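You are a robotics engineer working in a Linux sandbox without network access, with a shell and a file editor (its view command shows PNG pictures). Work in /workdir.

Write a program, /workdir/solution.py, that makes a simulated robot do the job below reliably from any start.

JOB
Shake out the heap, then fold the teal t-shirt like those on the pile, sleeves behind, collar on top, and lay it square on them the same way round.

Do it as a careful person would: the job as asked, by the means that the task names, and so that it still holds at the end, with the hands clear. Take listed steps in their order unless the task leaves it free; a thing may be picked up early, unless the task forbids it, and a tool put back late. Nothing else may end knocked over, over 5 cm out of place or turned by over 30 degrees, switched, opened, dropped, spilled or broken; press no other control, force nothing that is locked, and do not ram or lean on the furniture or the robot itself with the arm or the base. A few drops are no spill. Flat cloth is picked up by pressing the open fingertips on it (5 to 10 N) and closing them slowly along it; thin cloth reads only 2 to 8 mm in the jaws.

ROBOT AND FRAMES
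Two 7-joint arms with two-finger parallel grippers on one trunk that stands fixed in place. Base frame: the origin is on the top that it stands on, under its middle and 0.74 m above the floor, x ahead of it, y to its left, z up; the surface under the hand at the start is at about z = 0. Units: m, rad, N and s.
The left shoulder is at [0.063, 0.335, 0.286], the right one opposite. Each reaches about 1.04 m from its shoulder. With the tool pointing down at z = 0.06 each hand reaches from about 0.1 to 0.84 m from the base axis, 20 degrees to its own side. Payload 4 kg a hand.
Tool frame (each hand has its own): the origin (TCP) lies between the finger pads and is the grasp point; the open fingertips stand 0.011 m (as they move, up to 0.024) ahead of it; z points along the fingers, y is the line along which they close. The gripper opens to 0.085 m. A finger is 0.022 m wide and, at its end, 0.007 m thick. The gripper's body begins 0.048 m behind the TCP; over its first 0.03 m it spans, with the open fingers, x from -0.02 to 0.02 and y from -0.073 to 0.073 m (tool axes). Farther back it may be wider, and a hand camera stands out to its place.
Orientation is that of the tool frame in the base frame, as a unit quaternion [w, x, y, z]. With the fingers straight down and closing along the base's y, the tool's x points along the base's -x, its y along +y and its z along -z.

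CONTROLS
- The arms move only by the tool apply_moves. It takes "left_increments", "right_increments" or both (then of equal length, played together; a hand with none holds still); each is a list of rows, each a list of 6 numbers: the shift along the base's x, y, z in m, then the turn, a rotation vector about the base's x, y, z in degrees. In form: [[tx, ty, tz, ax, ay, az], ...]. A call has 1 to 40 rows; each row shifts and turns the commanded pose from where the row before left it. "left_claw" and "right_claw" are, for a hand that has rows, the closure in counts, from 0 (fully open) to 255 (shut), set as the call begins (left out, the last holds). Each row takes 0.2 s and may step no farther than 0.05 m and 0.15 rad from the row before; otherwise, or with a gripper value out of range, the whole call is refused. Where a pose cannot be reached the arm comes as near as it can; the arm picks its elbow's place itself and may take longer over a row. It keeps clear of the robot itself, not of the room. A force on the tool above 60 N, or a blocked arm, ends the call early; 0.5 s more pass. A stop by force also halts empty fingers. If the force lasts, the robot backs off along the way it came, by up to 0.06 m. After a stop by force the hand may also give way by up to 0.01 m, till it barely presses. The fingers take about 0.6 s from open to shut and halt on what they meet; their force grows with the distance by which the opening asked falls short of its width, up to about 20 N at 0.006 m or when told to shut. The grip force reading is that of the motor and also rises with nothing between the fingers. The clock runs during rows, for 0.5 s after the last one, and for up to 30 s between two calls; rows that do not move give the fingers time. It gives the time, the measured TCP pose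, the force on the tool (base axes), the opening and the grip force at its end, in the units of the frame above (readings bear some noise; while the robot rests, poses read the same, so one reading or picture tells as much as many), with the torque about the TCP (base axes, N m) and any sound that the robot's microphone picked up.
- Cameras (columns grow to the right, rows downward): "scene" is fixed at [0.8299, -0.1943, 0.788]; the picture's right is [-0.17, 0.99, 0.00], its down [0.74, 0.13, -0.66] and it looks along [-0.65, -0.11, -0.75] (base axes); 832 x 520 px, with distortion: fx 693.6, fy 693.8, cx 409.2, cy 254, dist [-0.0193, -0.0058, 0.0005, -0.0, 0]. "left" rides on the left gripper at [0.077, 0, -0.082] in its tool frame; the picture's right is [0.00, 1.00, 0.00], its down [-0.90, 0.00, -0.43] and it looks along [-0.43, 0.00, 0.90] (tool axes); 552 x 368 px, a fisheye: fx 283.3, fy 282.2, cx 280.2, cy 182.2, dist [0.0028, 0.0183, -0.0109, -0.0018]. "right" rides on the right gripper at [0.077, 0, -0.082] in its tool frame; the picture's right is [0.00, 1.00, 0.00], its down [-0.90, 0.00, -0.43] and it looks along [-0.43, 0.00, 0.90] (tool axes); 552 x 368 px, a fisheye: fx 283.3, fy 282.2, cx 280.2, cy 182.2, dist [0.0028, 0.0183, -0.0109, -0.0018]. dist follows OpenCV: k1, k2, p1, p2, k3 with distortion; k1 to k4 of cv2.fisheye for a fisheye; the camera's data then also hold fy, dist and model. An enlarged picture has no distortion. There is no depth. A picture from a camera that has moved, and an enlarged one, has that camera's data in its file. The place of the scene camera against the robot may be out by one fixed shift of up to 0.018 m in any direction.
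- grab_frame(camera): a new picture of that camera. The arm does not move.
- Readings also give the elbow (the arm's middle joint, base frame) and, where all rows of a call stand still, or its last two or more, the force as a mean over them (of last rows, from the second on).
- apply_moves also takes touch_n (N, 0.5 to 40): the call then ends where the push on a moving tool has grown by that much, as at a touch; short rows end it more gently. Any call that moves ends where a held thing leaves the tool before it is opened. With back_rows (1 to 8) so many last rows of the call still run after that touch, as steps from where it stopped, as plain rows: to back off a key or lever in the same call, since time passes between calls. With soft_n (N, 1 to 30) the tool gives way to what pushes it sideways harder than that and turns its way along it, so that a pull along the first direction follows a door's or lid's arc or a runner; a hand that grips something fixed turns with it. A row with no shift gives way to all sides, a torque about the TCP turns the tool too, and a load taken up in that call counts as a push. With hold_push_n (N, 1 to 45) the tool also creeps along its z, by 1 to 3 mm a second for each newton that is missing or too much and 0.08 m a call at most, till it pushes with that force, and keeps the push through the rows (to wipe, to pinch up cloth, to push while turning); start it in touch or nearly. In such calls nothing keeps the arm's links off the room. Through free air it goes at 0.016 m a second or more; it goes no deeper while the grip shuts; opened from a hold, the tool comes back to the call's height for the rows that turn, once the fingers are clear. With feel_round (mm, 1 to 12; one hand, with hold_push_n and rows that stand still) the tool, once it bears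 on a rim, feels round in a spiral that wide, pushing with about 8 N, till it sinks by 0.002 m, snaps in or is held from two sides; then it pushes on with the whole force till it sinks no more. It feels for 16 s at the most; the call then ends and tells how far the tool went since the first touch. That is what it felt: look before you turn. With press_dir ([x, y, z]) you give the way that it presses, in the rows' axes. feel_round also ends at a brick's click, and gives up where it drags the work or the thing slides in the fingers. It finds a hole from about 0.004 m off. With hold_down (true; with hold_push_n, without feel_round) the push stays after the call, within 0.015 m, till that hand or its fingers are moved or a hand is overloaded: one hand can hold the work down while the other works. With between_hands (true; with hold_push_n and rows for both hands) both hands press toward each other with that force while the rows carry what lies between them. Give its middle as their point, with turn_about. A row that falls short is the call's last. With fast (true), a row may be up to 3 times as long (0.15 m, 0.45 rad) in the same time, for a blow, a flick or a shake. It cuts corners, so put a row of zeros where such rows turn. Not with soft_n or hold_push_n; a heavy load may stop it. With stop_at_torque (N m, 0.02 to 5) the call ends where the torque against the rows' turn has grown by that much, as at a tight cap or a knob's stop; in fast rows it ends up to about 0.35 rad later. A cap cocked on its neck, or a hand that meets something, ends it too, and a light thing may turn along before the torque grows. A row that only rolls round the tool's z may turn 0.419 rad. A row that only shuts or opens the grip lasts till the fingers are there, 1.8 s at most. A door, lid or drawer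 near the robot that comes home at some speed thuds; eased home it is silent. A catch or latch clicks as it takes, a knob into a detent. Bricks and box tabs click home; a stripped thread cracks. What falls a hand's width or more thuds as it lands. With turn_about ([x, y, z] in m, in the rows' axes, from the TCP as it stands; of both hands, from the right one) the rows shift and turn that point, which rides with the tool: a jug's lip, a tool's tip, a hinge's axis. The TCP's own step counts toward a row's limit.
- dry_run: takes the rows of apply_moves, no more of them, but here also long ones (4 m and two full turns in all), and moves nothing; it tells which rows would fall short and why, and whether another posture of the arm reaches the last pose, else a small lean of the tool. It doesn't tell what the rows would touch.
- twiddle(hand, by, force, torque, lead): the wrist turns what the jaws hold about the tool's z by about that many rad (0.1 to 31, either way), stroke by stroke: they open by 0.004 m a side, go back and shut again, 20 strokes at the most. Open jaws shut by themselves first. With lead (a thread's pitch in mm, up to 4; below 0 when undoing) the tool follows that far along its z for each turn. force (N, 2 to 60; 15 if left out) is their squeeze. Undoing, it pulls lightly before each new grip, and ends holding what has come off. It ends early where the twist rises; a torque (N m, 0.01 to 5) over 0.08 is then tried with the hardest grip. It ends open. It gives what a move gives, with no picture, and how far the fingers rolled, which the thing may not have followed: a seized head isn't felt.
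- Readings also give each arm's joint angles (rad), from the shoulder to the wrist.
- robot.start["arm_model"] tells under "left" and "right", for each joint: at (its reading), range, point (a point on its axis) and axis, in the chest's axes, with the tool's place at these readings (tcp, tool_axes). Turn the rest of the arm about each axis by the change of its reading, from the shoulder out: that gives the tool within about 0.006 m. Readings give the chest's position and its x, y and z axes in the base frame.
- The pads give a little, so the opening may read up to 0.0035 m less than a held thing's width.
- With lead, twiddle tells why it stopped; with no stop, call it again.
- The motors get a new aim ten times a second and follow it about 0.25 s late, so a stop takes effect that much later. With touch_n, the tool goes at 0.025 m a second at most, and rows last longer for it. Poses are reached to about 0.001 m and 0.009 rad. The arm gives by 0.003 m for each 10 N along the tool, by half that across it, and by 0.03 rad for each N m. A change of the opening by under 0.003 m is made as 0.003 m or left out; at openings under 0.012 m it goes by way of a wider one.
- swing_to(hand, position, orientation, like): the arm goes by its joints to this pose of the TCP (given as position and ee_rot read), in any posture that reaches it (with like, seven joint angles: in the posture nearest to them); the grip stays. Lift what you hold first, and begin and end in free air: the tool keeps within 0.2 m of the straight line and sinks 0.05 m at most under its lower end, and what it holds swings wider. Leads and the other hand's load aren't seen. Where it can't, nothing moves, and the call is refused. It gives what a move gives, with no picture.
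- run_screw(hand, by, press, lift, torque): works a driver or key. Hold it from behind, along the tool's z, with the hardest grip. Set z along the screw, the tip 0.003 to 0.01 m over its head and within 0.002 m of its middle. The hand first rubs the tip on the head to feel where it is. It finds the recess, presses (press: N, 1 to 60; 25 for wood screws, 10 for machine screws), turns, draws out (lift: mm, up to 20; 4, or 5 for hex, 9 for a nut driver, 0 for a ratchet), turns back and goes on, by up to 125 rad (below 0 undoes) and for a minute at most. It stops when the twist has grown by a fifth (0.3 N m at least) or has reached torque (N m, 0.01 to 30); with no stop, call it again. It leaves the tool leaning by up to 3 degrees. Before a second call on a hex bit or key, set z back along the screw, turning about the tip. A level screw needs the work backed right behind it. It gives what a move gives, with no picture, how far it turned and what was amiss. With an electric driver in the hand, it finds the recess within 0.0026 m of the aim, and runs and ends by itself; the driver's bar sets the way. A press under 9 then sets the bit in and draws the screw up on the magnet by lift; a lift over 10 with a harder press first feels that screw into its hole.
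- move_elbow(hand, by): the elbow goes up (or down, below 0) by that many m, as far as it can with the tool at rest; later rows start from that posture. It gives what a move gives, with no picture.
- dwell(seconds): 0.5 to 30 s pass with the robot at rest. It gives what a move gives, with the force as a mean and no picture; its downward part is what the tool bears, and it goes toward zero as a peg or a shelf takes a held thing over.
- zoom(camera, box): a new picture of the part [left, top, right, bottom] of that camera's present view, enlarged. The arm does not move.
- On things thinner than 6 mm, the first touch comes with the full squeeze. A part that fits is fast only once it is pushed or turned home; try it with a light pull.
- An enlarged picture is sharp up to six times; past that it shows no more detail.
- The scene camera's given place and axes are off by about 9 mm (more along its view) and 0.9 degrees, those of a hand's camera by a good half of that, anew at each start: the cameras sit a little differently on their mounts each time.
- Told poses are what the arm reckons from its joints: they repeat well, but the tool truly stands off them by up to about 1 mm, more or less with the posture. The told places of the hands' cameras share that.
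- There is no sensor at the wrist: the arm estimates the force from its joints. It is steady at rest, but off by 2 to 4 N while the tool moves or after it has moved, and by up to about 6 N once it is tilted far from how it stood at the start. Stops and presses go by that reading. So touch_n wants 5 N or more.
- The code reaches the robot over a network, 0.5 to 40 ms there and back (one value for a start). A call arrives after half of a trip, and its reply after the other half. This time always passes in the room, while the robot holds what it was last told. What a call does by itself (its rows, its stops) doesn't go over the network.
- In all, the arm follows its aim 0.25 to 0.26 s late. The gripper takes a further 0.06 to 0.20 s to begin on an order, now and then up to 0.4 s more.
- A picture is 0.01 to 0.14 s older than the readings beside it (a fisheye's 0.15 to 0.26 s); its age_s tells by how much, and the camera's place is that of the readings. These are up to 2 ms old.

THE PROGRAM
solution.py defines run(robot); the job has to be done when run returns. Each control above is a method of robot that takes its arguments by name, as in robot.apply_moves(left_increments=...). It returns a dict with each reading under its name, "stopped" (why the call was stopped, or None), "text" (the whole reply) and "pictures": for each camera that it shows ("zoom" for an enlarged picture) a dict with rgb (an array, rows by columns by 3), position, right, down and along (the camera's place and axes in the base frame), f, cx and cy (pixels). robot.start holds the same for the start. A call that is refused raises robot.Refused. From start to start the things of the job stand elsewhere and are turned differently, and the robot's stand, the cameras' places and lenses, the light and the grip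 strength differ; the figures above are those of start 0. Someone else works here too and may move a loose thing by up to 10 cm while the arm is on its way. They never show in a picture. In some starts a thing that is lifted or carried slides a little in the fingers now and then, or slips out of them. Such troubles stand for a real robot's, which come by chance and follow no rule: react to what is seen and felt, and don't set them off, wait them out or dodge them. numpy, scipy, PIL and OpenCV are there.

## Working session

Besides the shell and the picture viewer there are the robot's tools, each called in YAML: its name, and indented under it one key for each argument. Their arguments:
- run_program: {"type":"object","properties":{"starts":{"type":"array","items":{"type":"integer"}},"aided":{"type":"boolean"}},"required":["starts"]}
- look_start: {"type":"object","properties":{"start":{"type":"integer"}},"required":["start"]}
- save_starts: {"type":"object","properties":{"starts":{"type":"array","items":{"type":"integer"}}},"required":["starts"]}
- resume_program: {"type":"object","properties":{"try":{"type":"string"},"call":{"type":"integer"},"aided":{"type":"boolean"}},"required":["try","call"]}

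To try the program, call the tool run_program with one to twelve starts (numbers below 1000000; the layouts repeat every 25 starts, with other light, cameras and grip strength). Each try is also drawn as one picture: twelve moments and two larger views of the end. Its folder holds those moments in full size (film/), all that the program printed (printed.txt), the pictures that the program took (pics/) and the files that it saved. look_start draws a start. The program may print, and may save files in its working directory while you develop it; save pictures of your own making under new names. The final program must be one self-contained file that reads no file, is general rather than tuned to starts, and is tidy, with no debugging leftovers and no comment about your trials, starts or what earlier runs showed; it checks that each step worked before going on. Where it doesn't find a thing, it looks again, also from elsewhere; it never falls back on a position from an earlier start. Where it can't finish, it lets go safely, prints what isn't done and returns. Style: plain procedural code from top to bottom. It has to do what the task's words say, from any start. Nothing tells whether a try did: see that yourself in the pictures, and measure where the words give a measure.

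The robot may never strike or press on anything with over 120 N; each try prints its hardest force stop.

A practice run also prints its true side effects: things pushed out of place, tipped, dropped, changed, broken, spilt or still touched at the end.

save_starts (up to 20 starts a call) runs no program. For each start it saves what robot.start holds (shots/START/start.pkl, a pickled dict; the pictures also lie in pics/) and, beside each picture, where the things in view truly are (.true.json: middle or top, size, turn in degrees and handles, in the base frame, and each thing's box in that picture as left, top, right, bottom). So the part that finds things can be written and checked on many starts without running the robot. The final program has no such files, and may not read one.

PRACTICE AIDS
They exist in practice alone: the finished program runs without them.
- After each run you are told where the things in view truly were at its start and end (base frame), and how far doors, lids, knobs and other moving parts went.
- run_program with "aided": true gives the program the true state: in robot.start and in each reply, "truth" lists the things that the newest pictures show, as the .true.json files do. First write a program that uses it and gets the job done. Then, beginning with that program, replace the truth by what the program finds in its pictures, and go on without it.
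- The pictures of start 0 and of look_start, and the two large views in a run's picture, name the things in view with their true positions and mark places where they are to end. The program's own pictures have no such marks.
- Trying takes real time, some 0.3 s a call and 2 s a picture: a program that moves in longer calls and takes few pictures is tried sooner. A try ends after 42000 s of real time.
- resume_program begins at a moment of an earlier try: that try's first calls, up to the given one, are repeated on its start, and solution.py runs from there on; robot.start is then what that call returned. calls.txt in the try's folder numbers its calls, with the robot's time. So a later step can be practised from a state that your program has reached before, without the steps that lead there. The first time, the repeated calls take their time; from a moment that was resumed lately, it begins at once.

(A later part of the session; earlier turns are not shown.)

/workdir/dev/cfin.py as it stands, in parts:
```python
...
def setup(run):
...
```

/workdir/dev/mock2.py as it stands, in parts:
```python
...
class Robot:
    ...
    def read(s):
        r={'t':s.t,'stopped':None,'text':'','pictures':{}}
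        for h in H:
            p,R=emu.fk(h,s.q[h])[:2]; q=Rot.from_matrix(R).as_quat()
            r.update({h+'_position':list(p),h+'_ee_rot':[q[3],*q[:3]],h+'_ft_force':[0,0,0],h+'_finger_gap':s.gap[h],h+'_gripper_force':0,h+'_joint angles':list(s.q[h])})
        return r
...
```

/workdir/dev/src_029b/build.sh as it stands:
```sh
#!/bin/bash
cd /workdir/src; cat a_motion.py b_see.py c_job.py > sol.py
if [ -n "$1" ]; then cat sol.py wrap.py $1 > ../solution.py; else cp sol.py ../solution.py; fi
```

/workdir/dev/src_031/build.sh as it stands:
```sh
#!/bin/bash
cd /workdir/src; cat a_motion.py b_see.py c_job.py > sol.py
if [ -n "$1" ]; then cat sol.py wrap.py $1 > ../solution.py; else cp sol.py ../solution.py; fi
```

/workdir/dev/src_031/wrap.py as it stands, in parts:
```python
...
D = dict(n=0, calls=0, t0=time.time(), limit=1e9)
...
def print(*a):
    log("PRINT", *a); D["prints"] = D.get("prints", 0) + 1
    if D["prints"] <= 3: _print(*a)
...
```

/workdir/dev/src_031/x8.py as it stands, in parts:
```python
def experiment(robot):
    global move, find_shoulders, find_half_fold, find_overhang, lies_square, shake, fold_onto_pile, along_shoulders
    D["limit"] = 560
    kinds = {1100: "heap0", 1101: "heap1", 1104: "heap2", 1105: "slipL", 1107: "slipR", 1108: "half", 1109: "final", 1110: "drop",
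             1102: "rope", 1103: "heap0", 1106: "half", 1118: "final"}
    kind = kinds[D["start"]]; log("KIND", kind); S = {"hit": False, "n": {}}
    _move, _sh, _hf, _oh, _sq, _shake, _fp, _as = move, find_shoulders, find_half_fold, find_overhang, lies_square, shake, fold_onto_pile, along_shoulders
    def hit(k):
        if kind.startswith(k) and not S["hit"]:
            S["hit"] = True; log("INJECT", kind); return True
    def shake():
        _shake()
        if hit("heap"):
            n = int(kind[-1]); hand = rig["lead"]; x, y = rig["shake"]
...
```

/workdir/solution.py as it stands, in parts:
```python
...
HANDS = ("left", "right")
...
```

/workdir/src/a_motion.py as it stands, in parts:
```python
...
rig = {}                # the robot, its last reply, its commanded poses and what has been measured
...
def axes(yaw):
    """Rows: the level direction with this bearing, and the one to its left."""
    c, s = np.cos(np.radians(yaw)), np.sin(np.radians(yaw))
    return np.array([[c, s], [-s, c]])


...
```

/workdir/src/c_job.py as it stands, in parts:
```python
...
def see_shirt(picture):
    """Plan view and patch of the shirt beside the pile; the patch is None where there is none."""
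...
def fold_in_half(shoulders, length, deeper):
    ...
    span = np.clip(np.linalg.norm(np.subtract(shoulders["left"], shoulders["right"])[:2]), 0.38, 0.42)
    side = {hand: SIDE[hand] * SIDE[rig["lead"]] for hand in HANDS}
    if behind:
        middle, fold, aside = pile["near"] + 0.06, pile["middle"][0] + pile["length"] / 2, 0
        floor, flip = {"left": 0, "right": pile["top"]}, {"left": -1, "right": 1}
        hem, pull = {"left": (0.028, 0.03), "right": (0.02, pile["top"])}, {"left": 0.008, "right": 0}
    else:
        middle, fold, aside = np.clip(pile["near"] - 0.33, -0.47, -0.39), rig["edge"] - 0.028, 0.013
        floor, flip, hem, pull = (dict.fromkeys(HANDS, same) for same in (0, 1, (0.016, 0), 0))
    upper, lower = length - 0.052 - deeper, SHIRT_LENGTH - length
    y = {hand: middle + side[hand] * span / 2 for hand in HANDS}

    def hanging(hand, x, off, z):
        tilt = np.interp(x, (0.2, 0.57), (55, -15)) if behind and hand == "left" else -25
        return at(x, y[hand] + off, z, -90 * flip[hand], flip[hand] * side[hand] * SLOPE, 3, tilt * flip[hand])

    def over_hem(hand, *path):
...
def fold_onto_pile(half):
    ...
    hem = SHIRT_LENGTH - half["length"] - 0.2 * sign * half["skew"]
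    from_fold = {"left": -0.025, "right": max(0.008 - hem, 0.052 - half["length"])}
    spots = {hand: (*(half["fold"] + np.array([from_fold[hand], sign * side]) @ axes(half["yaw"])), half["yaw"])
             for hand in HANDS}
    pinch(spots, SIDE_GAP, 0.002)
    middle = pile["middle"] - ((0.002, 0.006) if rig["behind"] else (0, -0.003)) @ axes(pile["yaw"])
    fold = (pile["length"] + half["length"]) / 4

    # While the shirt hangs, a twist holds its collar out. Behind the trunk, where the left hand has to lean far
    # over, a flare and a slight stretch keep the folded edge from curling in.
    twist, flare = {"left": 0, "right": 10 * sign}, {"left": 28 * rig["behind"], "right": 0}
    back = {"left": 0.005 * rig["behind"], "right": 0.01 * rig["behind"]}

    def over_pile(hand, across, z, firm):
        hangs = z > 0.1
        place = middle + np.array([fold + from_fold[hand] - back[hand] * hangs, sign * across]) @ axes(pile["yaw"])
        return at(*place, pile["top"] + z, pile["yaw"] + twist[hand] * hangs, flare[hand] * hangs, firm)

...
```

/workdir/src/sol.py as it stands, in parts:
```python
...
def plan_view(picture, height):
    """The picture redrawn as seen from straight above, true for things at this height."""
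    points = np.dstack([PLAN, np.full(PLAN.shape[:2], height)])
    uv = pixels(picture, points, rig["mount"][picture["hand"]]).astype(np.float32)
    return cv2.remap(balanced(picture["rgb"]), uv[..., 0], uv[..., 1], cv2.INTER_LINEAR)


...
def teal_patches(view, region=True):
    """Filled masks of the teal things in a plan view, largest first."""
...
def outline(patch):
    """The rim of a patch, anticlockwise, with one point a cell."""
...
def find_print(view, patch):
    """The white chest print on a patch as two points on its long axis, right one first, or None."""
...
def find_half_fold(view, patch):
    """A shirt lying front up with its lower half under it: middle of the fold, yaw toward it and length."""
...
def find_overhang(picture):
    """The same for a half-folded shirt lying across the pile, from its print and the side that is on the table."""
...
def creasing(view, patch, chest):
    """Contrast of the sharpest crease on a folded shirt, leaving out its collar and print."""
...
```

View /workdir/pics/m.png

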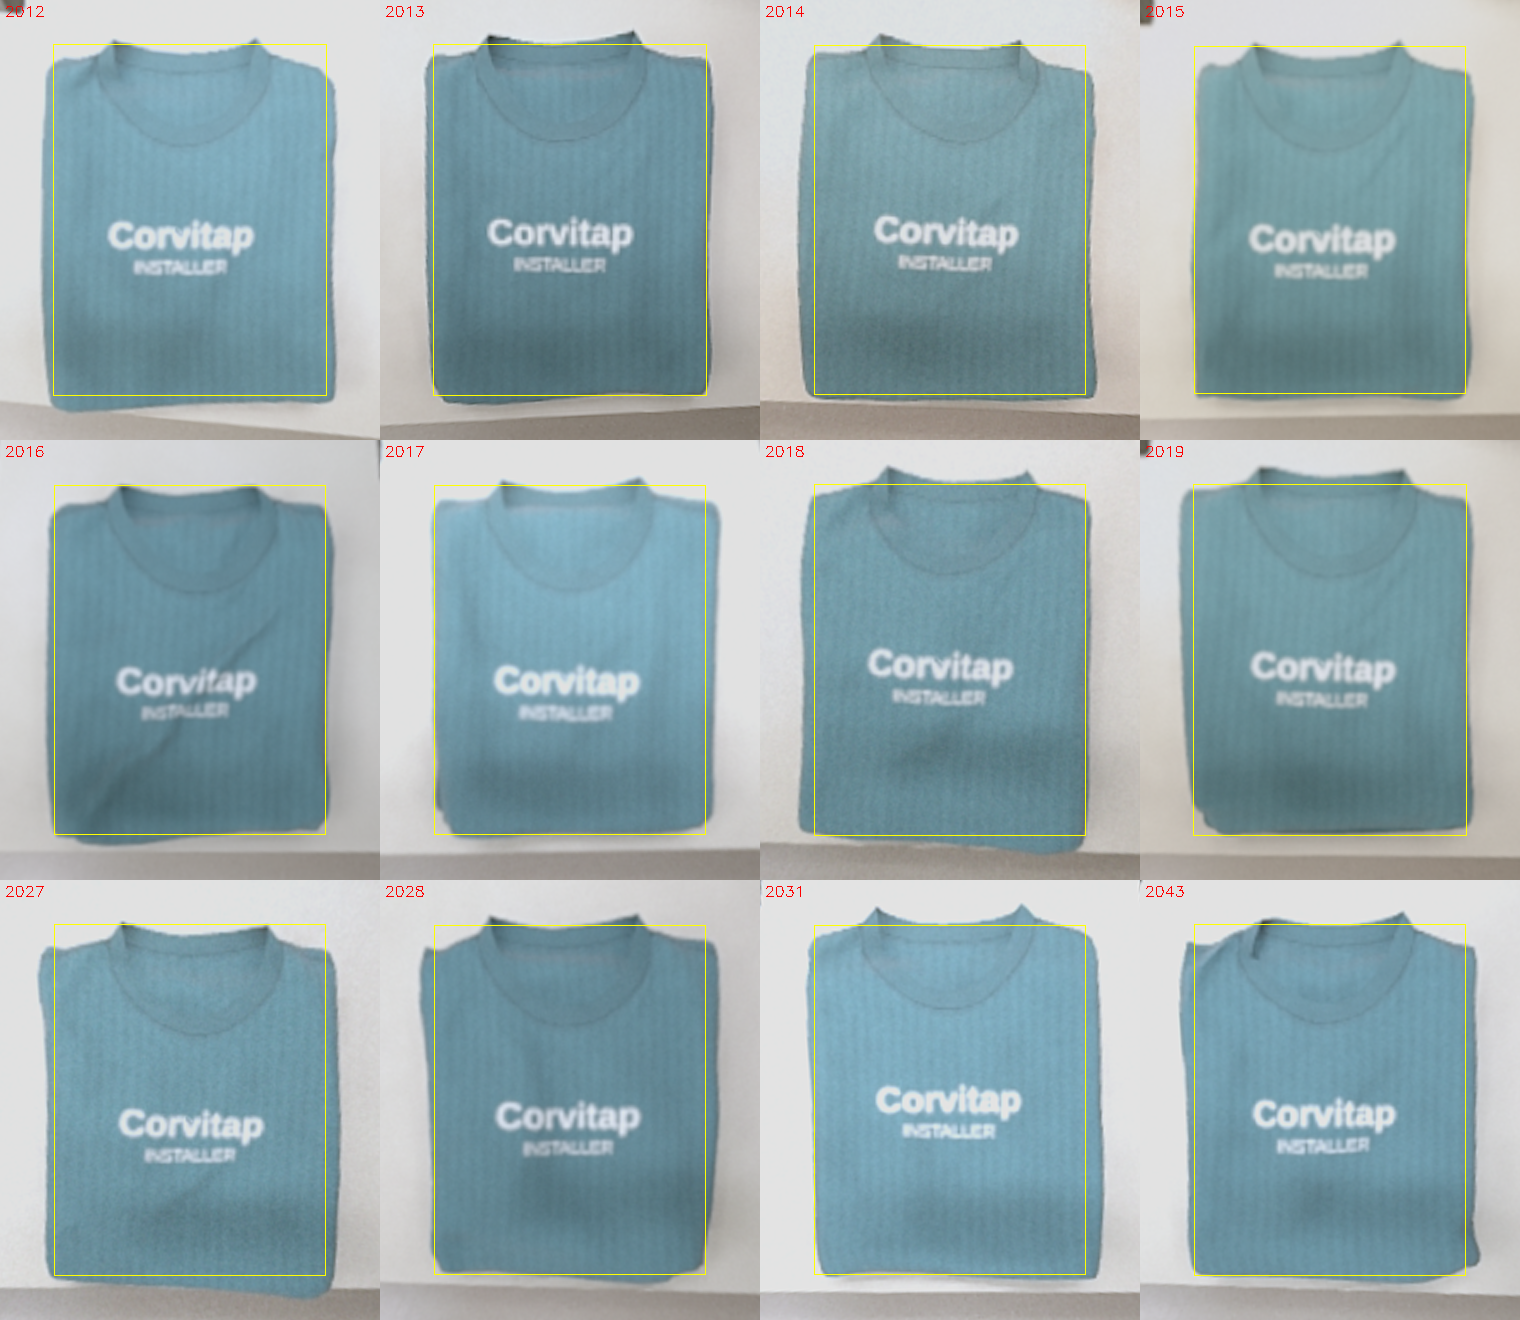

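View /workdir/pics/m2.png

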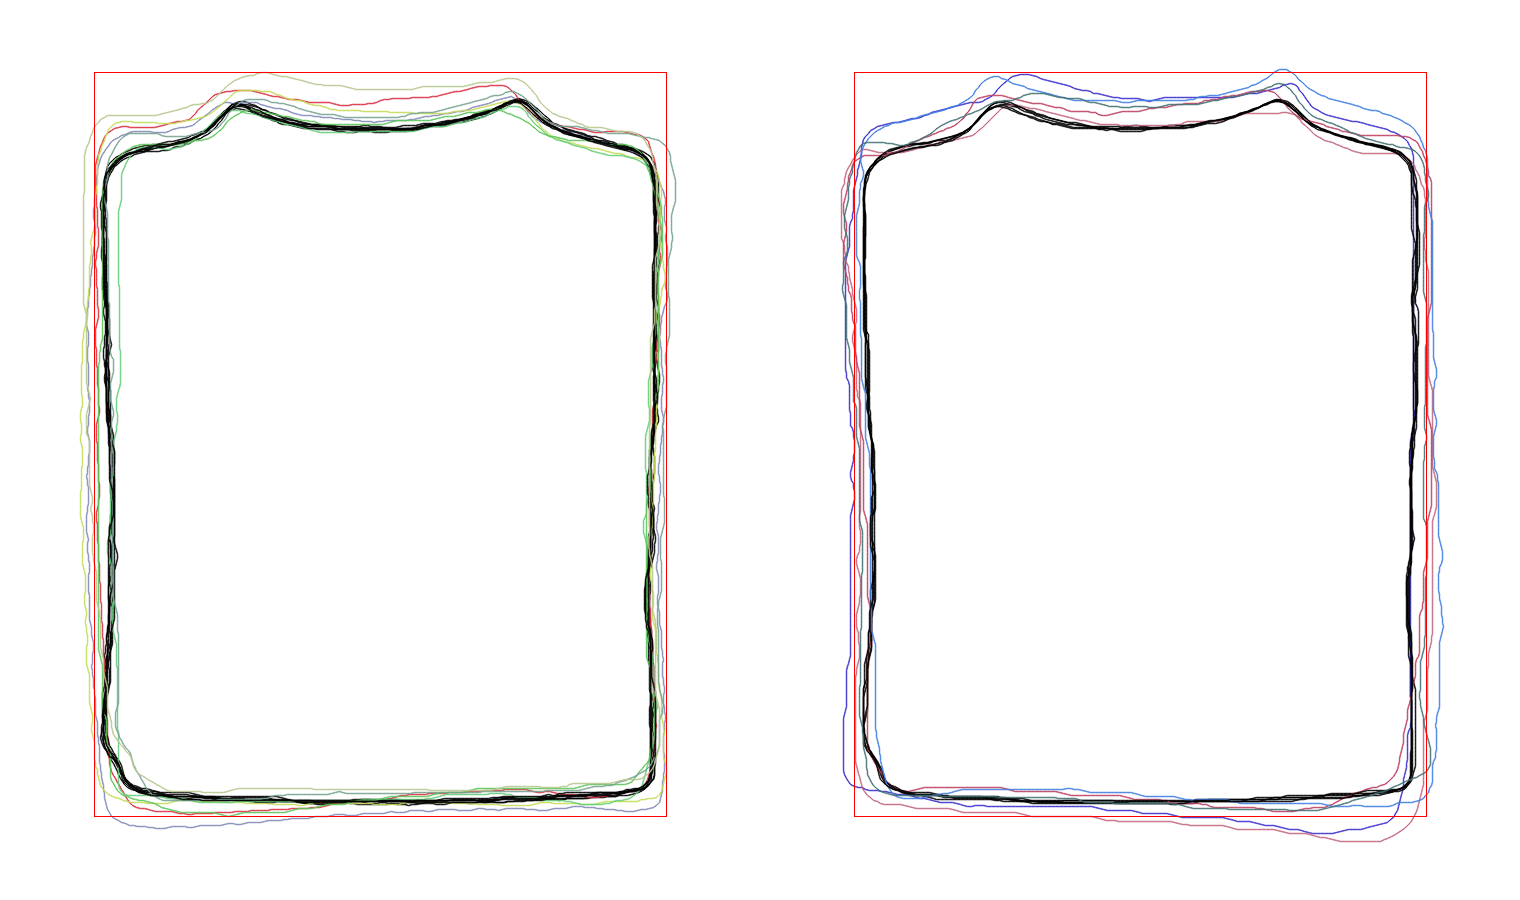

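```bash
cd /workdir/dev; cat > cside.py <<'EOF'
import sys,glob,numpy as np,cv2
from PIL import Image
T=[]
for n in sys.argv[1:]:
    run=sorted(glob.glob('/workdir/runs/*_start'+n))[-1]
    im=np.array(Image.open(sorted(glob.glob(run+'/film/*.png'))[-1]).convert('RGB')).astype(float)
    t=(im[...,1:].min(-1)-im[...,0])/(im.sum(-1)+30)>0.06
    t=cv2.morphologyEx(t.astype(np.uint8),cv2.MORPH_OPEN,np.ones((7,7)))
    r,c=np.nonzero(t)
    if len(r)==0: print(n,'none'); continue
    H,W=t.shape; s=int(H*0.55); r0=min(max(r.min()-10,0),H-s); c0=min(max(c.min()-10,0),W-s)
    q=cv2.resize((255*(im[r0:r0+s,c0:c0+s]/255)**0.6).astype(np.uint8),(500,500),interpolation=cv2.INTER_CUBIC)
    cv2.putText(q,n,(4,16),0,0.5,(255,0,0),1); T.append(q)
while len(T)%3: T.append(0*T[0])
Image.fromarray(np.vstack([np.hstack(T[i:i+3]) for i in range(0,len(T),3)])).save('/workdir/pics/m.png')
EOF
python cside.py 2016 2008 2012 2004 2001 2015
cat > chalf.py <<'EOF'
import sys,glob
from cfin import *
for run in sorted(sum([glob.glob('/workdir/runs/%s_*'%n) for n in sys.argv[1:]],[])):
    P,k,ps,W,o=setup(run); pile=S.rig['pile']
    if S.rig['behind']: h=S.find_overhang(P[-2])
    else:
        v,pa=S.see_shirt(P[-3]); h=S.find_half_fold(v,pa)
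    v=S.plan_view(P[-1],pile['top']+0.021); pa=S.teal_patches(v)[0]; m=S.find_print(v,pa)
    a,c=((S.outline(pa)-pile['middle'])@S.axes(pile['yaw']).T).T
    f=np.median(a[(abs(c)<0.1)&(a>0)])
    print(run[-13:],'T' if S.rig['behind'] else 'n','pile %.0f half %.0f skew %.3f yaw %.1f final med %.0f max %.0f crease %.3f'%(pile['length']*1e3,h['length']*1e3,h['skew'],h['yaw'],1e3*(f-a.min()),1e3*np.ptp(a),S.creasing(v,pa,m.mean(0))))
EOF
python chalf.py 034 035 | sort -k2,2 -s
```

```text
034_start2002 T pile 348 half 358 skew 0.000 yaw 0.7 final med 368 max 373 crease 0.020
034_start2003 T pile 349 half 353 skew 0.000 yaw 0.0 final med 360 max 374 crease 0.019
034_start2006 T pile 350 half 360 skew 0.000 yaw -1.6 final med 366 max 375 crease 0.021
035_start2018 T pile 351 half 363 skew 0.000 yaw -0.6 final med 370 max 379 crease 0.023
035_start2027 T pile 350 half 348 skew 0.000 yaw 1.4 final med 358 max 368 crease 0.024
035_start2028 T pile 349 half 352 skew 0.000 yaw 2.2 final med 355 max 361 crease 0.019
035_start2031 T pile 349 half 352 skew 0.000 yaw -0.7 final med 363 max 369 crease 0.019
035_start2043 T pile 351 half 357 skew 0.000 yaw 2.4 final med 360 max 363 crease 0.020
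034_start2000 n pile 353 half 355 skew -0.001 yaw -0.9 final med 360 max 370 crease 0.019
034_start2001 n pile 352 half 365 skew 0.023 yaw 0.0 final med 370 max 376 crease 0.017
034_start2004 n pile 351 half 355 skew -0.011 yaw -0.7 final med 363 max 373 crease 0.022
034_start2005 n pile 350 half 352 skew 0.009 yaw -0.4 final med 360 max 361 crease 0.020
034_start2007 n pile 352 half 342 skew -0.018 yaw -0.8 final med 355 max 362 crease 0.023
034_start2008 n pile 354 half 358 skew 0.023 yaw -0.3 final med 367 max 373 crease 0.025
034_start2009 n pile 350 half 357 skew 0.008 yaw 0.3 final med 360 max 370 crease 0.024
034_start2010 n pile 352 half 352 skew 0.002 yaw -1.1 final med 364 max 365 crease 0.019
034_start2011 n pile 353 half 354 skew 0.026 yaw -0.0 final med 362 max 365 crease 0.020
035_start2012 n pile 352 half 362 skew 0.022 yaw 0.6 final med 358 max 366 crease 0.019
035_start2013 n pile 351 half 349 skew -0.001 yaw -0.5 final med 357 max 364 crease 0.022
035_start2014 n pile 349 half 361 skew 0.018 yaw 1.0 final med 356 max 358 crease 0.022
035_start2015 n pile 348 half 340 skew 0.021 yaw 1.0 final med 347 max 349 crease 0.020
035_start2016 n pile 350 half 339 skew -0.006 yaw -0.5 final med 345 max 354 crease 0.035
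035_start2017 n pile 349 half 336 skew 0.010 yaw -1.8 final med 351 max 354 crease 0.019
035_start2019 n pile 350 half 347 skew -0.016 yaw -0.3 final med 358 max 360 crease 0.017
```

View /workdir/pics/m.png

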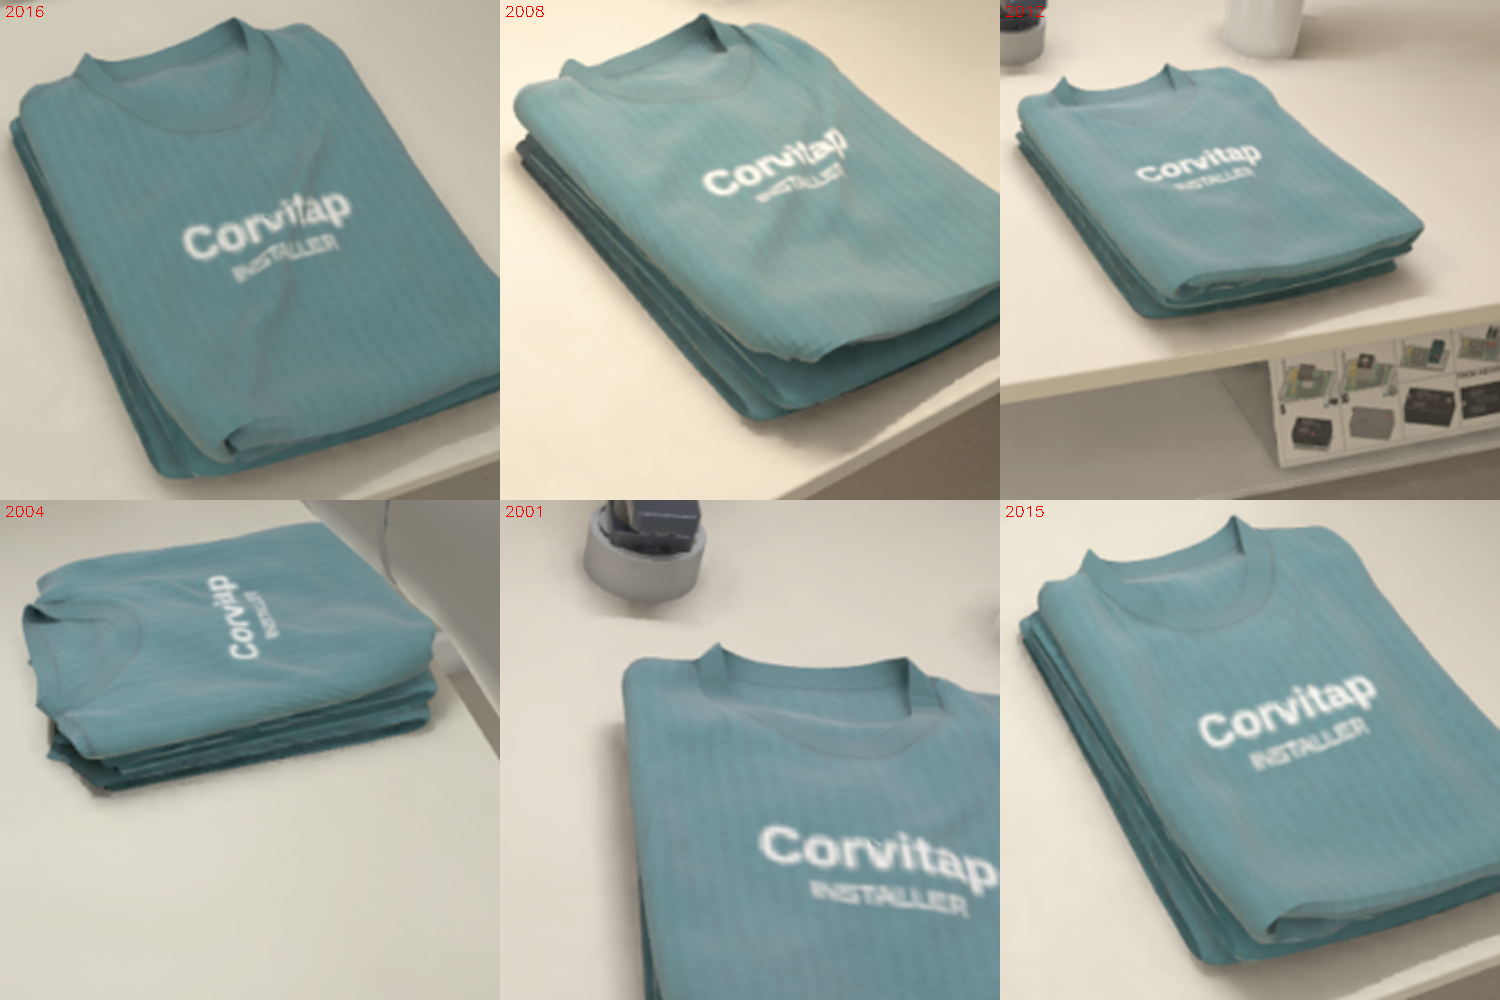

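```bash
cd /workdir/runs; for d in 029_* 030_* 031_*; do k=$(grep -m1 KIND $d/log.txt | awk '{print $NF}'); [ -n "$k" ] && echo "$d $k inj:$(grep -m1 INJECT $d/log.txt | awk '{print $1,$2}') rec:$(grep -m1 RECOVERED $d/log.txt | awk '{print $1,$2}') fails:$(grep -c 'step failed' $d/printed.txt) last:$(tail -1 $d/log.txt | cut -c1-60)"; done; cat ../src/wrap.py; cat ../dev/story.py | head -40
```

```text
029_start1100 heap0 inj:INJECT heap0 rec:RECOVERED  fails:1 last:mount [-0.005  0.003 -0.003 -0.002 -0.002 -0.005]
029_start1101 heap1 inj:INJECT heap1 rec: fails:2 last:mount [-0.005 -0.003  0.    -0.001 -0.001 -0.003]
029_start1102 rope inj:INJECT rope rec: fails:3 last:mount [-0.    -0.    -0.003 -0.001 -0.003 -0.001]
029_start1103 heap0 inj:INJECT heap0 rec: fails:3 last:mount [ 0.003  0.    -0.002  0.006 -0.003 -0.007]
029_start1104 heap2 inj:INJECT heap2 rec:RECOVERED  fails:1 last:mount [ 0.001  0.004  0.002 -0.001  0.014  0.008]
029_start1105 slipL inj:INJECT slipL rec:RECOVERED  fails:2 last:mount [ 0.004  0.002 -0.002  0.     0.003  0.003]
029_start1106 half inj:INJECT half rec:RECOVERED  fails:0 last:mount [-0.006  0.003  0.003 -0.007 -0.002  0.003]
029_start1107 slipR inj:INJECT slipR rec: fails:3 last:mount [ 0.    -0.001 -0.002 -0.007  0.002 -0.009]
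029_start1108 half inj: rec: fails:1 last:mount [ 0.004  0.001 -0.007 -0.     0.001 -0.004]
029_start1109 final inj:INJECT final rec: fails:0 last:mount [ 0.002 -0.002 -0.006  0.001 -0.007 -0.   ]
029_start1110 drop inj:INJECT drop rec: fails:1 last:mount [-0.    -0.    -0.003  0.001  0.004  0.005]
029_start1118 final inj: rec: fails:3 last:mount [-0.002  0.003  0.    -0.006  0.008 -0.001]


# ======================= dev wrapper =======================
import os, time, pickle, inspect
np.set_printoptions(precision=3, suppress=True, linewidth=220, legacy="1.25")
_run = run
D = dict(n=0, calls=0, t0=time.time(), limit=1e9)
class Stop(Exception): pass
def log(*a):
    with open("log.txt", "a") as f: _print(*a, file=f)
_print = print
def print(*a):
    log("PRINT", *a); D["prints"] = D.get("prints", 0) + 1
    if D["prints"] <= 3: _print(*a)
def short(v):
    if isinstance(v, dict): return {k: short(x) for k, x in v.items()} if "rgb" not in v else "pic"
    if isinstance(v, np.ndarray): return np.round(v, 4).tolist() if v.size < 20 else "arr"
    if isinstance(v, (list, tuple)): return [short(x) for x in v]
    if isinstance(v, (float, np.floating)): return round(float(v), 4)
    return v
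class Proxy:
    def __init__(s, r):
        s.r = r; s.Refused = r.Refused; s.start = r.start
        if "arm_model" not in s.start:
            z = pickle.load(open("/workdir/shots/0/start.pkl", "rb")); s.start = {**z, **s.start}
    def __getattr__(s, name):
        def f(**k):
            try: r = getattr(s.r, name)(**k)
            except s.Refused as e:
                log("   !! refused", name, e); raise
            D["calls"] += 1
            with open("trace.pkl", "ab") as o: pickle.dump((name, k, {x: r[x] for x in r if x not in ("pictures", "truth")}), o)
            who = [x.function for x in inspect.stack(0)[1:] if x.function not in ("play", "follow", "move", "f", "g", "take_picture", "look_beside")][:2]
            if name == "grab_frame":
                D["n"] += 1; cam = k["camera"]; tag = f"p{D['n']:03d}_{cam}_{D.pop('tag', None) or who[-1]}"
                p = r["pictures"][cam]; p = dict(p, hand=cam, mount=rig["mount"].get(cam), position=to_work(p["position"]), **{n: np.array(p[n]) @ rig["work"] for n in ("right", "down", "along")})
                p["rig"] = {n: v for n, v in rig.items() if n not in ("robot", "reply")}
                T = [dict(t, **{n: np.round(to_work(np.c_[t[n], np.zeros(len(t[n]))] if np.shape(t[n])[-1] == 2 else t[n]), 3).tolist() for n in ("own_corners", "neck", "centre", "corners") if n in t}, **({"yaw": (t["yaw"] - bearing(rig["work"][:, 0])) % 180} if t.get("yaw") is not None else {})) for t in r.get("truth") or []]
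                pickle.dump((p, T), open(tag + ".pkl", "wb"))
                log("  ", tag, "call", D["calls"])
            else:
                log(f"[{time.time()-D['t0']:.0f}s t={r['t']:.1f} c{D['calls']}] {'' if name == 'apply_moves' else name} {'<'.join(who)}", *[f"| {h[0]} {to_work(r[h+'_position'])} F{np.round(r[h+'_ft_force']).astype(int)} g{r[h+'_finger_gap']*1000:.1f}/{r[h+'_gripper_force']:.0f} q{np.round(r[h+'_joint angles'],1)}" for h in HANDS])
                if r["stopped"]: log("   !! stopped", r["stopped"])
                for key in r:
                    if "reach" in key or "sound" in key or "slid" in key: log("   !!", key, r[key])
                if r["t"] > D["limit"]: raise Stop()
            return r
        return f
def traced(name):
    fn = globals()[name]
    def g(*a, **k):
        r = fn(*a, **k); log("  ->", name, short(r)); return r
    globals()[name] = g
def snap(tag, *cams):
    for c in cams: D["tag"] = tag; rig["robot"].grab_frame(camera=c)
def run(robot):
    D["start"] = int(os.getcwd().split("start")[-1].split("_")[0])
    for n in ("find_pile", "true_up_camera", "find_table_edge", "find_tip", "grip_on_tip", "find_shoulders", "find_half_fold", "find_overhang", "take_lowest_corner", "lies_square"):
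        if n in globals(): traced(n)
    try:
        experiment(Proxy(robot))
    except Stop:
        print("dev time limit")
    log("mount", rig["mount"]["right"])
import sys,glob,re
for d in sorted(sum([glob.glob('/workdir/runs/'+a+'*') for a in sys.argv[1:]],[])):
    out=[]; t=0; last=''
    for l in open(d+'/log.txt'):
        m=re.search(r't=([\d.]+)',l)
        if m: t=float(m.group(1)); last=l
        if l.startswith(('KIND','INJECT','RECOV')): out.append(l.strip())
        elif l.startswith('PRINT'): out.append('[%d ! %s]'%(t,l.split('failed:')[-1].strip()[:52]))
        elif 'take_lowest_corner ' in l and '->' in l: out.append('span%.2f'%float(l.split()[-1]))
        elif '-> find_shoulders' in l: out.append('%d:sh%s'%(t,'-' if 'None' in l else '+'))
        elif '-> find_tip' in l: out.append('tip'+l.split('find_tip')[1].strip().replace(' ',''))
        elif '-> find_half' in l or '-> find_overh' in l: out.append('half'+(re.search(r"'length': ([\d.]+)",l).group(1)+'/'+re.search(r"'skew': ([-\d.]+)",l).group(1) if 'length' in l else '-'))
        elif 'let_go<lay_down' in l: out.append('laid')
        elif '-> lies_square' in l: out.append('sq'+l.split()[-1])
    print(d[-13:],' '.join(out),'\n')
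```

```bash
cd /workdir/src; python ../dev/story.py 029 | cut -c1-420 | grep .; python - <<'EOF'
c=open('c_job.py').read()
o='''for same in (0, 1, (0.016, 0), 0))'''
assert o in c
c=c.replace(o,'''for same in (0, 1, (0.02, 0), 0.004))''')
o=c[c.index("    # While the shirt hangs, a twist"):c.index("    def over_pile(")]
c=c.replace(o,'''    # While the shirt hangs, it is held a little back from the fold, and a twist holds its collar out. Behind the
    # trunk, where the left hand has to lean far over, a flare and a stretch keep the folded edge from curling in.
    twist, flare = {"left": 0, "right": 10 * sign}, {"left": 28 * rig["behind"], "right": 0}
    back = {"left": 0.008, "right": 0.013} if rig["behind"] else dict.fromkeys(HANDS, 0.003)

''')
open('c_job.py','w').write(c)
x=open('x8.py').read()
x=x.replace('kinds[D["start"]]','kinds[1100 + D["start"] % 25]').replace('= 560','= 620')
open('x8.py','w').write(x)
EOF
./build.sh; diff ../dev/sol_035.py ../solution.py; cd ../dev; python names.py; (python mock2.py 0 0.1 2 q; python mock2.py 2 0.155 0 q) 2>&1 | cut -c1-80 | tail -5; cd ../src; ./build.sh x8.py
```

```text
029_start1100 KIND heap0 tip[0.23,-0.222] INJECT heap0 [76 ! injected drop] tip[0.37,-0.144] span0.32 laid span0.64 245:sh- tip[0.138,-0.116] span0.64 311:sh- tip[0.138,-0.06] span0.65 385:sh- tip[0.526,-0.608] laid span0.72 486:sh+ half0.3419/-0.0069 RECOVERED [528 ! PRINT dev time limit] 
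029_start1101 KIND heap1 tip[0.232,-0.22] INJECT heap1 [76 ! injected drop] tip[0.314,-0.2] span0.35 laid span0.52 laid span0.63 334:sh- tip[0.132,-0.074] [361 ! stopped in row 14 (left hand): the held thing left t] tip[0.232,-0.272] span0.37 laid span0.59 516:sh- tip[0.132,-0.09] [561 ! PRINT dev time limit] 
029_start1102 KIND rope tip[0.234,-0.226] span0.71 INJECT rope False 140:sh- INJECT rope False tip[0.016,-0.062] span0.70 INJECT rope True 204:sh- INJECT rope True tip[0.052,-0.072] span0.72 286:sh+ half- tip[0.328,-0.214] [399 ! the fingers got no hold] [448 ! the fingers got no hold] [496 ! the fingers got no hold] laid tip[0.386,-0.032] [560 ! PRINT dev time limit] 
029_start1103 KIND heap0 tip[0.236,-0.224] INJECT heap0 [95 ! injected drop] tip[0.256,-0.11] span0.40 [183 ! a hand fell short of its aim] laid span0.65 260:sh- tip[0.026,-0.008] span0.62 330:sh- tip[0.0,-0.044] span0.67 394:sh- tip[0.452,-0.524] laid [493 ! the fingers got no hold] span0.65 543:sh+ [560 ! PRINT dev time limit] 
029_start1104 KIND heap2 tip[0.23,-0.222] INJECT heap2 [71 ! injected drop] tip[0.36,-0.14] span0.63 146:sh+ half0.3424/-0.0048 RECOVERED [187 ! PRINT dev time limit] 
029_start1105 KIND slipL tip[0.23,-0.224] span0.66 105:sh+ INJECT slipL [123 ! injected slip] laid span0.60 [195 ! stopped in row 19 (right hand): the held thing left ] span0.63 242:sh- tip[0.52,-0.488] laid span0.72 348:sh+ half0.3637/0.0976 RECOVERED [387 ! PRINT dev time limit] 
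029_start1106 KIND half tip[0.234,-0.226] span0.68 139:sh+ INJECT half tip[0.376,-0.264] span0.68 265:sh- tip[0.562,-0.47] laid span0.72 372:sh+ half0.3486/0 RECOVERED [416 ! PRINT dev time limit] 
029_start1107 KIND slipR tip[0.23,-0.222] span0.68 107:sh+ half0.3432/-0.0274 INJECT slipR [177 ! injected slip] [216 ! stopped in row 3 (left hand): the held thing left th] tip[0.244,-0.058] [277 ! no end of the shirt trails on the table] [308 ! no end of the shirt trails on the table] [336 ! no end of the shirt trails on the table] laid tip[0.244,-0.276] span0.35 laid span0.36 laid [563 ! PRINT dev time limit] 
029_start1108 KIND half tip[0.28,-0.246] span0.35 laid span0.63 198:sh- tip[0.15,-0.112] span0.49 laid span0.63 346:sh- tip[0.07,-0.73] [378 ! stopped in row 15 (right hand): the arm was blocked ] laid span0.51 laid span0.65 523:sh+ [560 ! PRINT dev time limit] 
029_start1109 KIND final tip[0.23,-0.222] span0.67 113:sh+ half0.353/0.0015 sqTrue INJECT final span0.38 laid span0.33 laid span0.36 laid span0.41 laid span0.65 [564 ! PRINT dev time limit] 
029_start1110 KIND drop tip[0.232,-0.222] span0.66 114:sh+ half0.3482/-0.0095 INJECT drop [191 ! injected slip] half- tip[0.532,-0.146] span0.35 laid span0.61 353:sh- tip[0.132,-0.106] span0.38 laid span0.51 laid [560 ! PRINT dev time limit] 
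029_start1118 KIND final tip[0.24,-0.226] span0.63 133:sh- tip[0.086,-0.13] span0.60 216:sh- tip[0.016,-0.046] span0.62 292:sh- tip[0.214,-0.594] [303 ! the arms have no room for a move] 307:sh- tip[0.214,-0.596] [315 ! the arms have no room for a move] 319:sh- tip[0.214,-0.596] [328 ! the arms have no room for a move] 332:sh- tip[0.214,-0.596] [341 ! the arms have no room for a move] tip[0.214,-0.596] [353 ! the arm
919c919
<         floor, flip, hem, pull = (dict.fromkeys(HANDS, same) for same in (0, 1, (0.016, 0), 0))
---
>         floor, flip, hem, pull = (dict.fromkeys(HANDS, same) for same in (0, 1, (0.02, 0), 0.004))
964,965c964,965
<     # While the shirt hangs, a twist holds its collar out. Behind the trunk, where the left hand has to lean far
<     # over, a flare and a slight stretch keep the folded edge from curling in.
---
>     # While the shirt hangs, it is held a little back from the fold, and a twist holds its collar out. Behind the
>     # trunk, where the left hand has to lean far over, a flare and a stretch keep the folded edge from curling in.
967c967
<     back = {"left": 0.005 * rig["behind"], "right": 0.01 * rig["behind"]}
---
>     back = {"left": 0.008, "right": 0.013} if rig["behind"] else dict.fromkeys(HANDS, 0.003)
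unused: []
0 0.1 2.0 t 126

2 0.155 0.0 t 151
 44 t= 88.8 shake_out    r17 gap 0.18 wall 0.12 lamp 0.25 mast 0.117 0.046 lim j
 45 t= 93.7 shake_out    r22 gap 0.34 wall 0.12 lamp 0.46 mast 0.055 0.067 lim j
```

run_program:
  starts: [1600,1601,1602,1603,1604,1605,1606,1607,1608,1609,1610,1618]
  aided: true

```text
start 1600: the program ran to its end; ended at 387 s after 216 calls; force stops 0; side effects: none; picture: runs/036_start1600/film.png
truly, at the start (base frame, m): teal t-shirt middle [0.36, -0.294, 0.041], its own corners (two of the hem, then the upper outer ends) [[0.347, -0.199, 0.009], [0.382, -0.302, 0.001], [0.253, -0.208, 0.008], [0.424, -0.218, 0.001]], the middle of its top edge [0.325, -0.4, 0.004], 12% lying open; folded teal t-shirt middle [0.367, 0.128, 0.029], turned 93.0 degrees; folded teal t-shirt middle [0.352, 0.12, 0.009], turned 90.0 degrees
truly, at the end (base frame, m): teal t-shirt middle [0.361, -0.391, 0.009], its own corners (two of the hem, then the upper outer ends) [[0.211, -0.633, 0.002], [0.219, -0.196, 0.001], [0.372, -0.119, 0.002], [0.371, -0.667, 0.01]], the middle of its top edge [0.174, -0.388, 0.002], 47% lying open; folded teal t-shirt middle [0.367, 0.128, 0.029], turned 93.0 degrees; folded teal t-shirt middle [0.352, 0.12, 0.009], turned 90.0 degrees
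A step failed: injected drop
dev time limit

start 1601: the program ran to its end; ended at 479 s after 264 calls; force stops 0; side effects: none; picture: runs/036_start1601/film.png
truly, at the start (base frame, m): teal t-shirt middle [0.36, -0.294, 0.041], its own corners (two of the hem, then the upper outer ends) [[0.347, -0.199, 0.009], [0.382, -0.302, 0.001], [0.253, -0.208, 0.008], [0.424, -0.218, 0.001]], the middle of its top edge [0.325, -0.4, 0.004], 12% lying open; folded teal t-shirt middle [0.361, 0.111, 0.029], turned 91.0 degrees; folded teal t-shirt middle [0.344, 0.106, 0.009], turned 88.0 degrees
truly, at the end (base frame, m): teal t-shirt middle [0.358, -0.39, 0.008], its own corners (two of the hem, then the upper outer ends) [[0.2, -0.638, 0.002], [0.21, -0.172, 0.002], [0.341, -0.15, 0.001], [0.328, -0.578, 0.007]], the middle of its top edge [0.171, -0.391, 0.002], 49% lying open; folded teal t-shirt middle [0.361, 0.111, 0.029], turned 91.0 degrees; folded teal t-shirt middle [0.344, 0.106, 0.009], turned 88.0 degrees
A step failed: injected drop
A step failed: the fingers got no hold
dev time limit

start 1602: the program ran to its end; ended at 346 s after 234 calls; force stops 0; side effects: staff tee on the floor; picture: runs/036_start1602/film.png
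truly, at the start (base frame, m): teal t-shirt middle [-0.188, 0.038, 0.041], its own corners (two of the hem, then the upper outer ends) [[-0.246, -0.038, 0.009], [-0.198, 0.06, 0.001], [-0.173, -0.099, 0.008], [-0.287, 0.03, 0.001]], the middle of its top edge [-0.088, 0.089, 0.004], 12% lying open
truly, at the end (base frame, m): teal t-shirt middle [-0.451, 0.118, -0.705], its own corners (two of the hem, then the upper outer ends) [[-0.412, 0.231, -0.738], [-0.479, 0.203, -0.739], [-0.395, 0.069, -0.739], [-0.484, 0.219, -0.739]], the middle of its top edge [-0.362, 0.1, -0.705], 13% lying open; folded teal t-shirt middle [-0.51, -0.274, 0.029], turned -135.0 degrees; folded teal t-shirt middle [-0.495, -0.283, 0.009], turned -137.0 degrees
A step failed: the fingers got no hold
A step failed: the fingers got no hold
A step failed: the fingers got no hold

start 1603: the program ran to its end; ended at 621 s after 296 calls; force stops 0; side effects: staff tee is still touched; picture: runs/036_start1603/film.png
truly, at the start (base frame, m): teal t-shirt middle [-0.188, 0.038, 0.041], its own corners (two of the hem, then the upper outer ends) [[-0.246, -0.038, 0.009], [-0.198, 0.06, 0.001], [-0.173, -0.099, 0.008], [-0.287, 0.03, 0.001]], the middle of its top edge [-0.088, 0.089, 0.004], 12% lying open
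truly, at the end (base frame, m): teal t-shirt middle [-0.326, -0.199, 0.238], its own corners (two of the hem, then the upper outer ends) [[-0.388, -0.087, 0.003], [-0.422, -0.23, 0.111], [-0.283, -0.191, 0.653], [-0.425, -0.115, 0.018]], the middle of its top edge [-0.254, -0.217, 0.29], 7% lying open; folded teal t-shirt middle [-0.51, -0.296, 0.009], turned -135.0 degrees; folded teal t-shirt middle [-0.526, -0.289, 0.029], turned -132.0 degrees
A step failed: injected drop
A step failed: no end of the shirt trails on the table
A step failed: no end of the shirt trails on the table

start 1604: the program ran to its end; ended at 191 s after 103 calls; force stops 0; side effects: none; picture: runs/036_start1604/film.png
truly, at the start (base frame, m): teal t-shirt middle [0.36, -0.294, 0.041], its own corners (two of the hem, then the upper outer ends) [[0.347, -0.199, 0.009], [0.382, -0.302, 0.001], [0.253, -0.208, 0.008], [0.424, -0.218, 0.001]], the middle of its top edge [0.325, -0.4, 0.004], 12% lying open; folded teal t-shirt middle [0.366, 0.117, 0.029], turned 91.0 degrees; folded teal t-shirt middle [0.349, 0.112, 0.009], turned 89.0 degrees
truly, at the end (base frame, m): teal t-shirt middle [0.362, -0.4, 0.008], its own corners (two of the hem, then the upper outer ends) [[0.205, -0.636, 0.002], [0.228, -0.196, 0.002], [0.386, -0.18, 0.031], [0.336, -0.641, 0.004]], the middle of its top edge [0.175, -0.386, 0.002], 48% lying open; folded teal t-shirt middle [0.366, 0.117, 0.029], turned 91.0 degrees; folded teal t-shirt middle [0.349, 0.112, 0.009], turned 89.0 degrees
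A step failed: injected drop
dev time limit

start 1605: the program ran to its end; ended at 397 s after 214 calls; force stops 0; side effects: none; picture: runs/036_start1605/film.png
truly, at the start (base frame, m): teal t-shirt middle [0.36, -0.294, 0.041], its own corners (two of the hem, then the upper outer ends) [[0.347, -0.199, 0.009], [0.382, -0.302, 0.001], [0.253, -0.208, 0.008], [0.424, -0.218, 0.001]], the middle of its top edge [0.325, -0.4, 0.004], 12% lying open; folded teal t-shirt middle [0.37, 0.116, 0.029], turned 91.0 degrees; folded teal t-shirt middle [0.353, 0.112, 0.009], turned 88.0 degrees
truly, at the end (base frame, m): teal t-shirt middle [0.359, -0.379, 0.008], its own corners (two of the hem, then the upper outer ends) [[0.217, -0.563, 0.003], [0.243, -0.148, 0.012], [0.379, -0.185, 0.029], [0.343, -0.616, 0.005]], the middle of its top edge [0.168, -0.391, 0.002], 50% lying open; folded teal t-shirt middle [0.37, 0.116, 0.029], turned 91.0 degrees; folded teal t-shirt middle [0.353, 0.112, 0.009], turned 88.0 degrees
A step failed: injected slip
dev time limit

start 1606: the program ran to its end; ended at 626 s after 313 calls; force stops 0; side effects: staff tee is still touched; picture: runs/036_start1606/film.png
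truly, at the start (base frame, m): teal t-shirt middle [-0.188, 0.038, 0.041], its own corners (two of the hem, then the upper outer ends) [[-0.246, -0.038, 0.009], [-0.198, 0.06, 0.001], [-0.173, -0.099, 0.008], [-0.287, 0.03, 0.001]], the middle of its top edge [-0.088, 0.089, 0.004], 12% lying open
truly, at the end (base frame, m): teal t-shirt middle [-0.408, -0.036, 0.601], its own corners (two of the hem, then the upper outer ends) [[-0.378, -0.119, 0.553], [-0.403, -0.058, 0.9], [-0.421, 0.037, 0.533], [-0.427, -0.138, 0.322]], the middle of its top edge [-0.317, -0.018, 0.372], 10% lying open
dev time limit

start 1607: the program ran to its end; ended at 622 s after 324 calls; force stops 0; side effects: none; picture: runs/036_start1607/film.png
truly, at the start (base frame, m): teal t-shirt middle [0.36, -0.294, 0.041], its own corners (two of the hem, then the upper outer ends) [[0.347, -0.199, 0.009], [0.382, -0.302, 0.001], [0.253, -0.208, 0.008], [0.424, -0.218, 0.001]], the middle of its top edge [0.325, -0.4, 0.004], 12% lying open; folded teal t-shirt middle [0.364, 0.131, 0.029], turned 92.0 degrees; folded teal t-shirt middle [0.347, 0.126, 0.009], turned 89.0 degrees
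truly, at the end (base frame, m): teal t-shirt middle [0.244, -0.48, 0.007], its own corners (two of the hem, then the upper outer ends) [[0.372, -0.586, 0.012], [0.064, -0.711, 0.017], [0.505, -0.684, 0.009], [0.134, -0.092, 0.013]], the middle of its top edge [0.42, -0.317, 0.002], 60% lying open; folded teal t-shirt middle [0.364, 0.131, 0.029], turned 92.0 degrees
A step failed: injected slip
A step failed: stopped in row 3 (left hand): the held thing left the tool; the commanded pose is now the measured one
dev time limit

start 1608: the program ran to its end; ended at 620 s after 327 calls; force stops 0; side effects: staff tee is still touched; picture: runs/036_start1608/film.png
truly, at the start (base frame, m): teal t-shirt middle [0.36, -0.294, 0.041], its own corners (two of the hem, then the upper outer ends) [[0.347, -0.199, 0.009], [0.382, -0.302, 0.001], [0.253, -0.208, 0.008], [0.424, -0.218, 0.001]], the middle of its top edge [0.325, -0.4, 0.004], 12% lying open; folded teal t-shirt middle [0.366, 0.119, 0.029], turned 90.0 degrees; folded teal t-shirt middle [0.349, 0.116, 0.009], turned 88.0 degrees
truly, at the end (base frame, m): teal t-shirt middle [0.396, -0.125, 0.113], its own corners (two of the hem, then the upper outer ends) [[0.409, -0.162, 0.113], [0.369, -0.18, 0.002], [0.453, -0.171, 0.001], [0.365, -0.086, 0.278]], the middle of its top edge [0.337, -0.177, 0.016], 8% lying open; folded teal t-shirt middle [0.366, 0.119, 0.029], turned 90.0 degrees; folded teal t-shirt middle [0.349, 0.116, 0.009], turned 88.0 degrees
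dev time limit

start 1609: the program ran to its end; ended at 620 s after 324 calls; force stops 0; side effects: staff tee is still touched; picture: runs/036_start1609/film.png
truly, at the start (base frame, m): teal t-shirt middle [0.36, -0.294, 0.041], its own corners (two of the hem, then the upper outer ends) [[0.347, -0.199, 0.009], [0.382, -0.302, 0.001], [0.253, -0.208, 0.008], [0.424, -0.218, 0.001]], the middle of its top edge [0.325, -0.4, 0.004], 12% lying open; folded teal t-shirt middle [0.369, 0.116, 0.029], turned 91.0 degrees; folded teal t-shirt middle [0.352, 0.111, 0.009], turned 88.0 degrees
truly, at the end (base frame, m): teal t-shirt middle [0.207, -0.466, 0.008], its own corners (two of the hem, then the upper outer ends) [[0.393, -0.318, 0.002], [0.14, -0.067, 0.004], [0.484, -0.427, 0.008], [0.129, -0.785, 0.003]], the middle of its top edge [0.236, -0.711, 0.002], 56% lying open; folded teal t-shirt middle [0.372, 0.111, 0.029], turned 93.0 degrees; folded teal t-shirt middle [0.356, 0.104, 0.009], turned 90.0 degrees
dev time limit

start 1610: the program ran to its end; ended at 548 s after 296 calls; force stops 0; side effects: none; picture: runs/036_start1610/film.png
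truly, at the start (base frame, m): teal t-shirt middle [0.36, -0.294, 0.041], its own corners (two of the hem, then the upper outer ends) [[0.347, -0.199, 0.009], [0.382, -0.302, 0.001], [0.253, -0.208, 0.008], [0.424, -0.218, 0.001]], the middle of its top edge [0.325, -0.4, 0.004], 12% lying open; folded teal t-shirt middle [0.37, 0.115, 0.029], turned 91.0 degrees; folded teal t-shirt middle [0.353, 0.109, 0.009], turned 89.0 degrees
truly, at the end (base frame, m): teal t-shirt middle [0.357, -0.392, 0.009], its own corners (two of the hem, then the upper outer ends) [[0.184, -0.629, 0.002], [0.221, -0.19, 0.001], [0.37, -0.116, 0.002], [0.34, -0.635, 0.012]], the middle of its top edge [0.172, -0.389, 0.002], 48% lying open; folded teal t-shirt middle [0.37, 0.115, 0.029], turned 91.0 degrees; folded teal t-shirt middle [0.353, 0.109, 0.009], turned 89.0 degrees
A step failed: injected slip
dev time limit

start 1618: the program ran to its end; ended at 623 s after 300 calls; force stops 0; side effects: staff tee is still touched; picture: runs/036_start1618/film.png
truly, at the start (base frame, m): teal t-shirt middle [-0.188, 0.038, 0.041], its own corners (two of the hem, then the upper outer ends) [[-0.246, -0.038, 0.009], [-0.198, 0.06, 0.001], [-0.173, -0.099, 0.008], [-0.287, 0.03, 0.001]], the middle of its top edge [-0.088, 0.089, 0.004], 12% lying open
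truly, at the end (base frame, m): teal t-shirt middle [-0.313, -0.194, 0.237], its own corners (two of the hem, then the upper outer ends) [[-0.407, -0.14, 0.006], [-0.309, -0.227, 0.001], [-0.294, -0.212, 0.312], [-0.306, -0.148, 0.134]], the middle of its top edge [-0.289, -0.175, 0.505], 7% lying open
A step failed: no end of the shirt trails on the table
A step failed: no end of the shirt trails on the table
A step failed: no end of the shirt trails on the table
```

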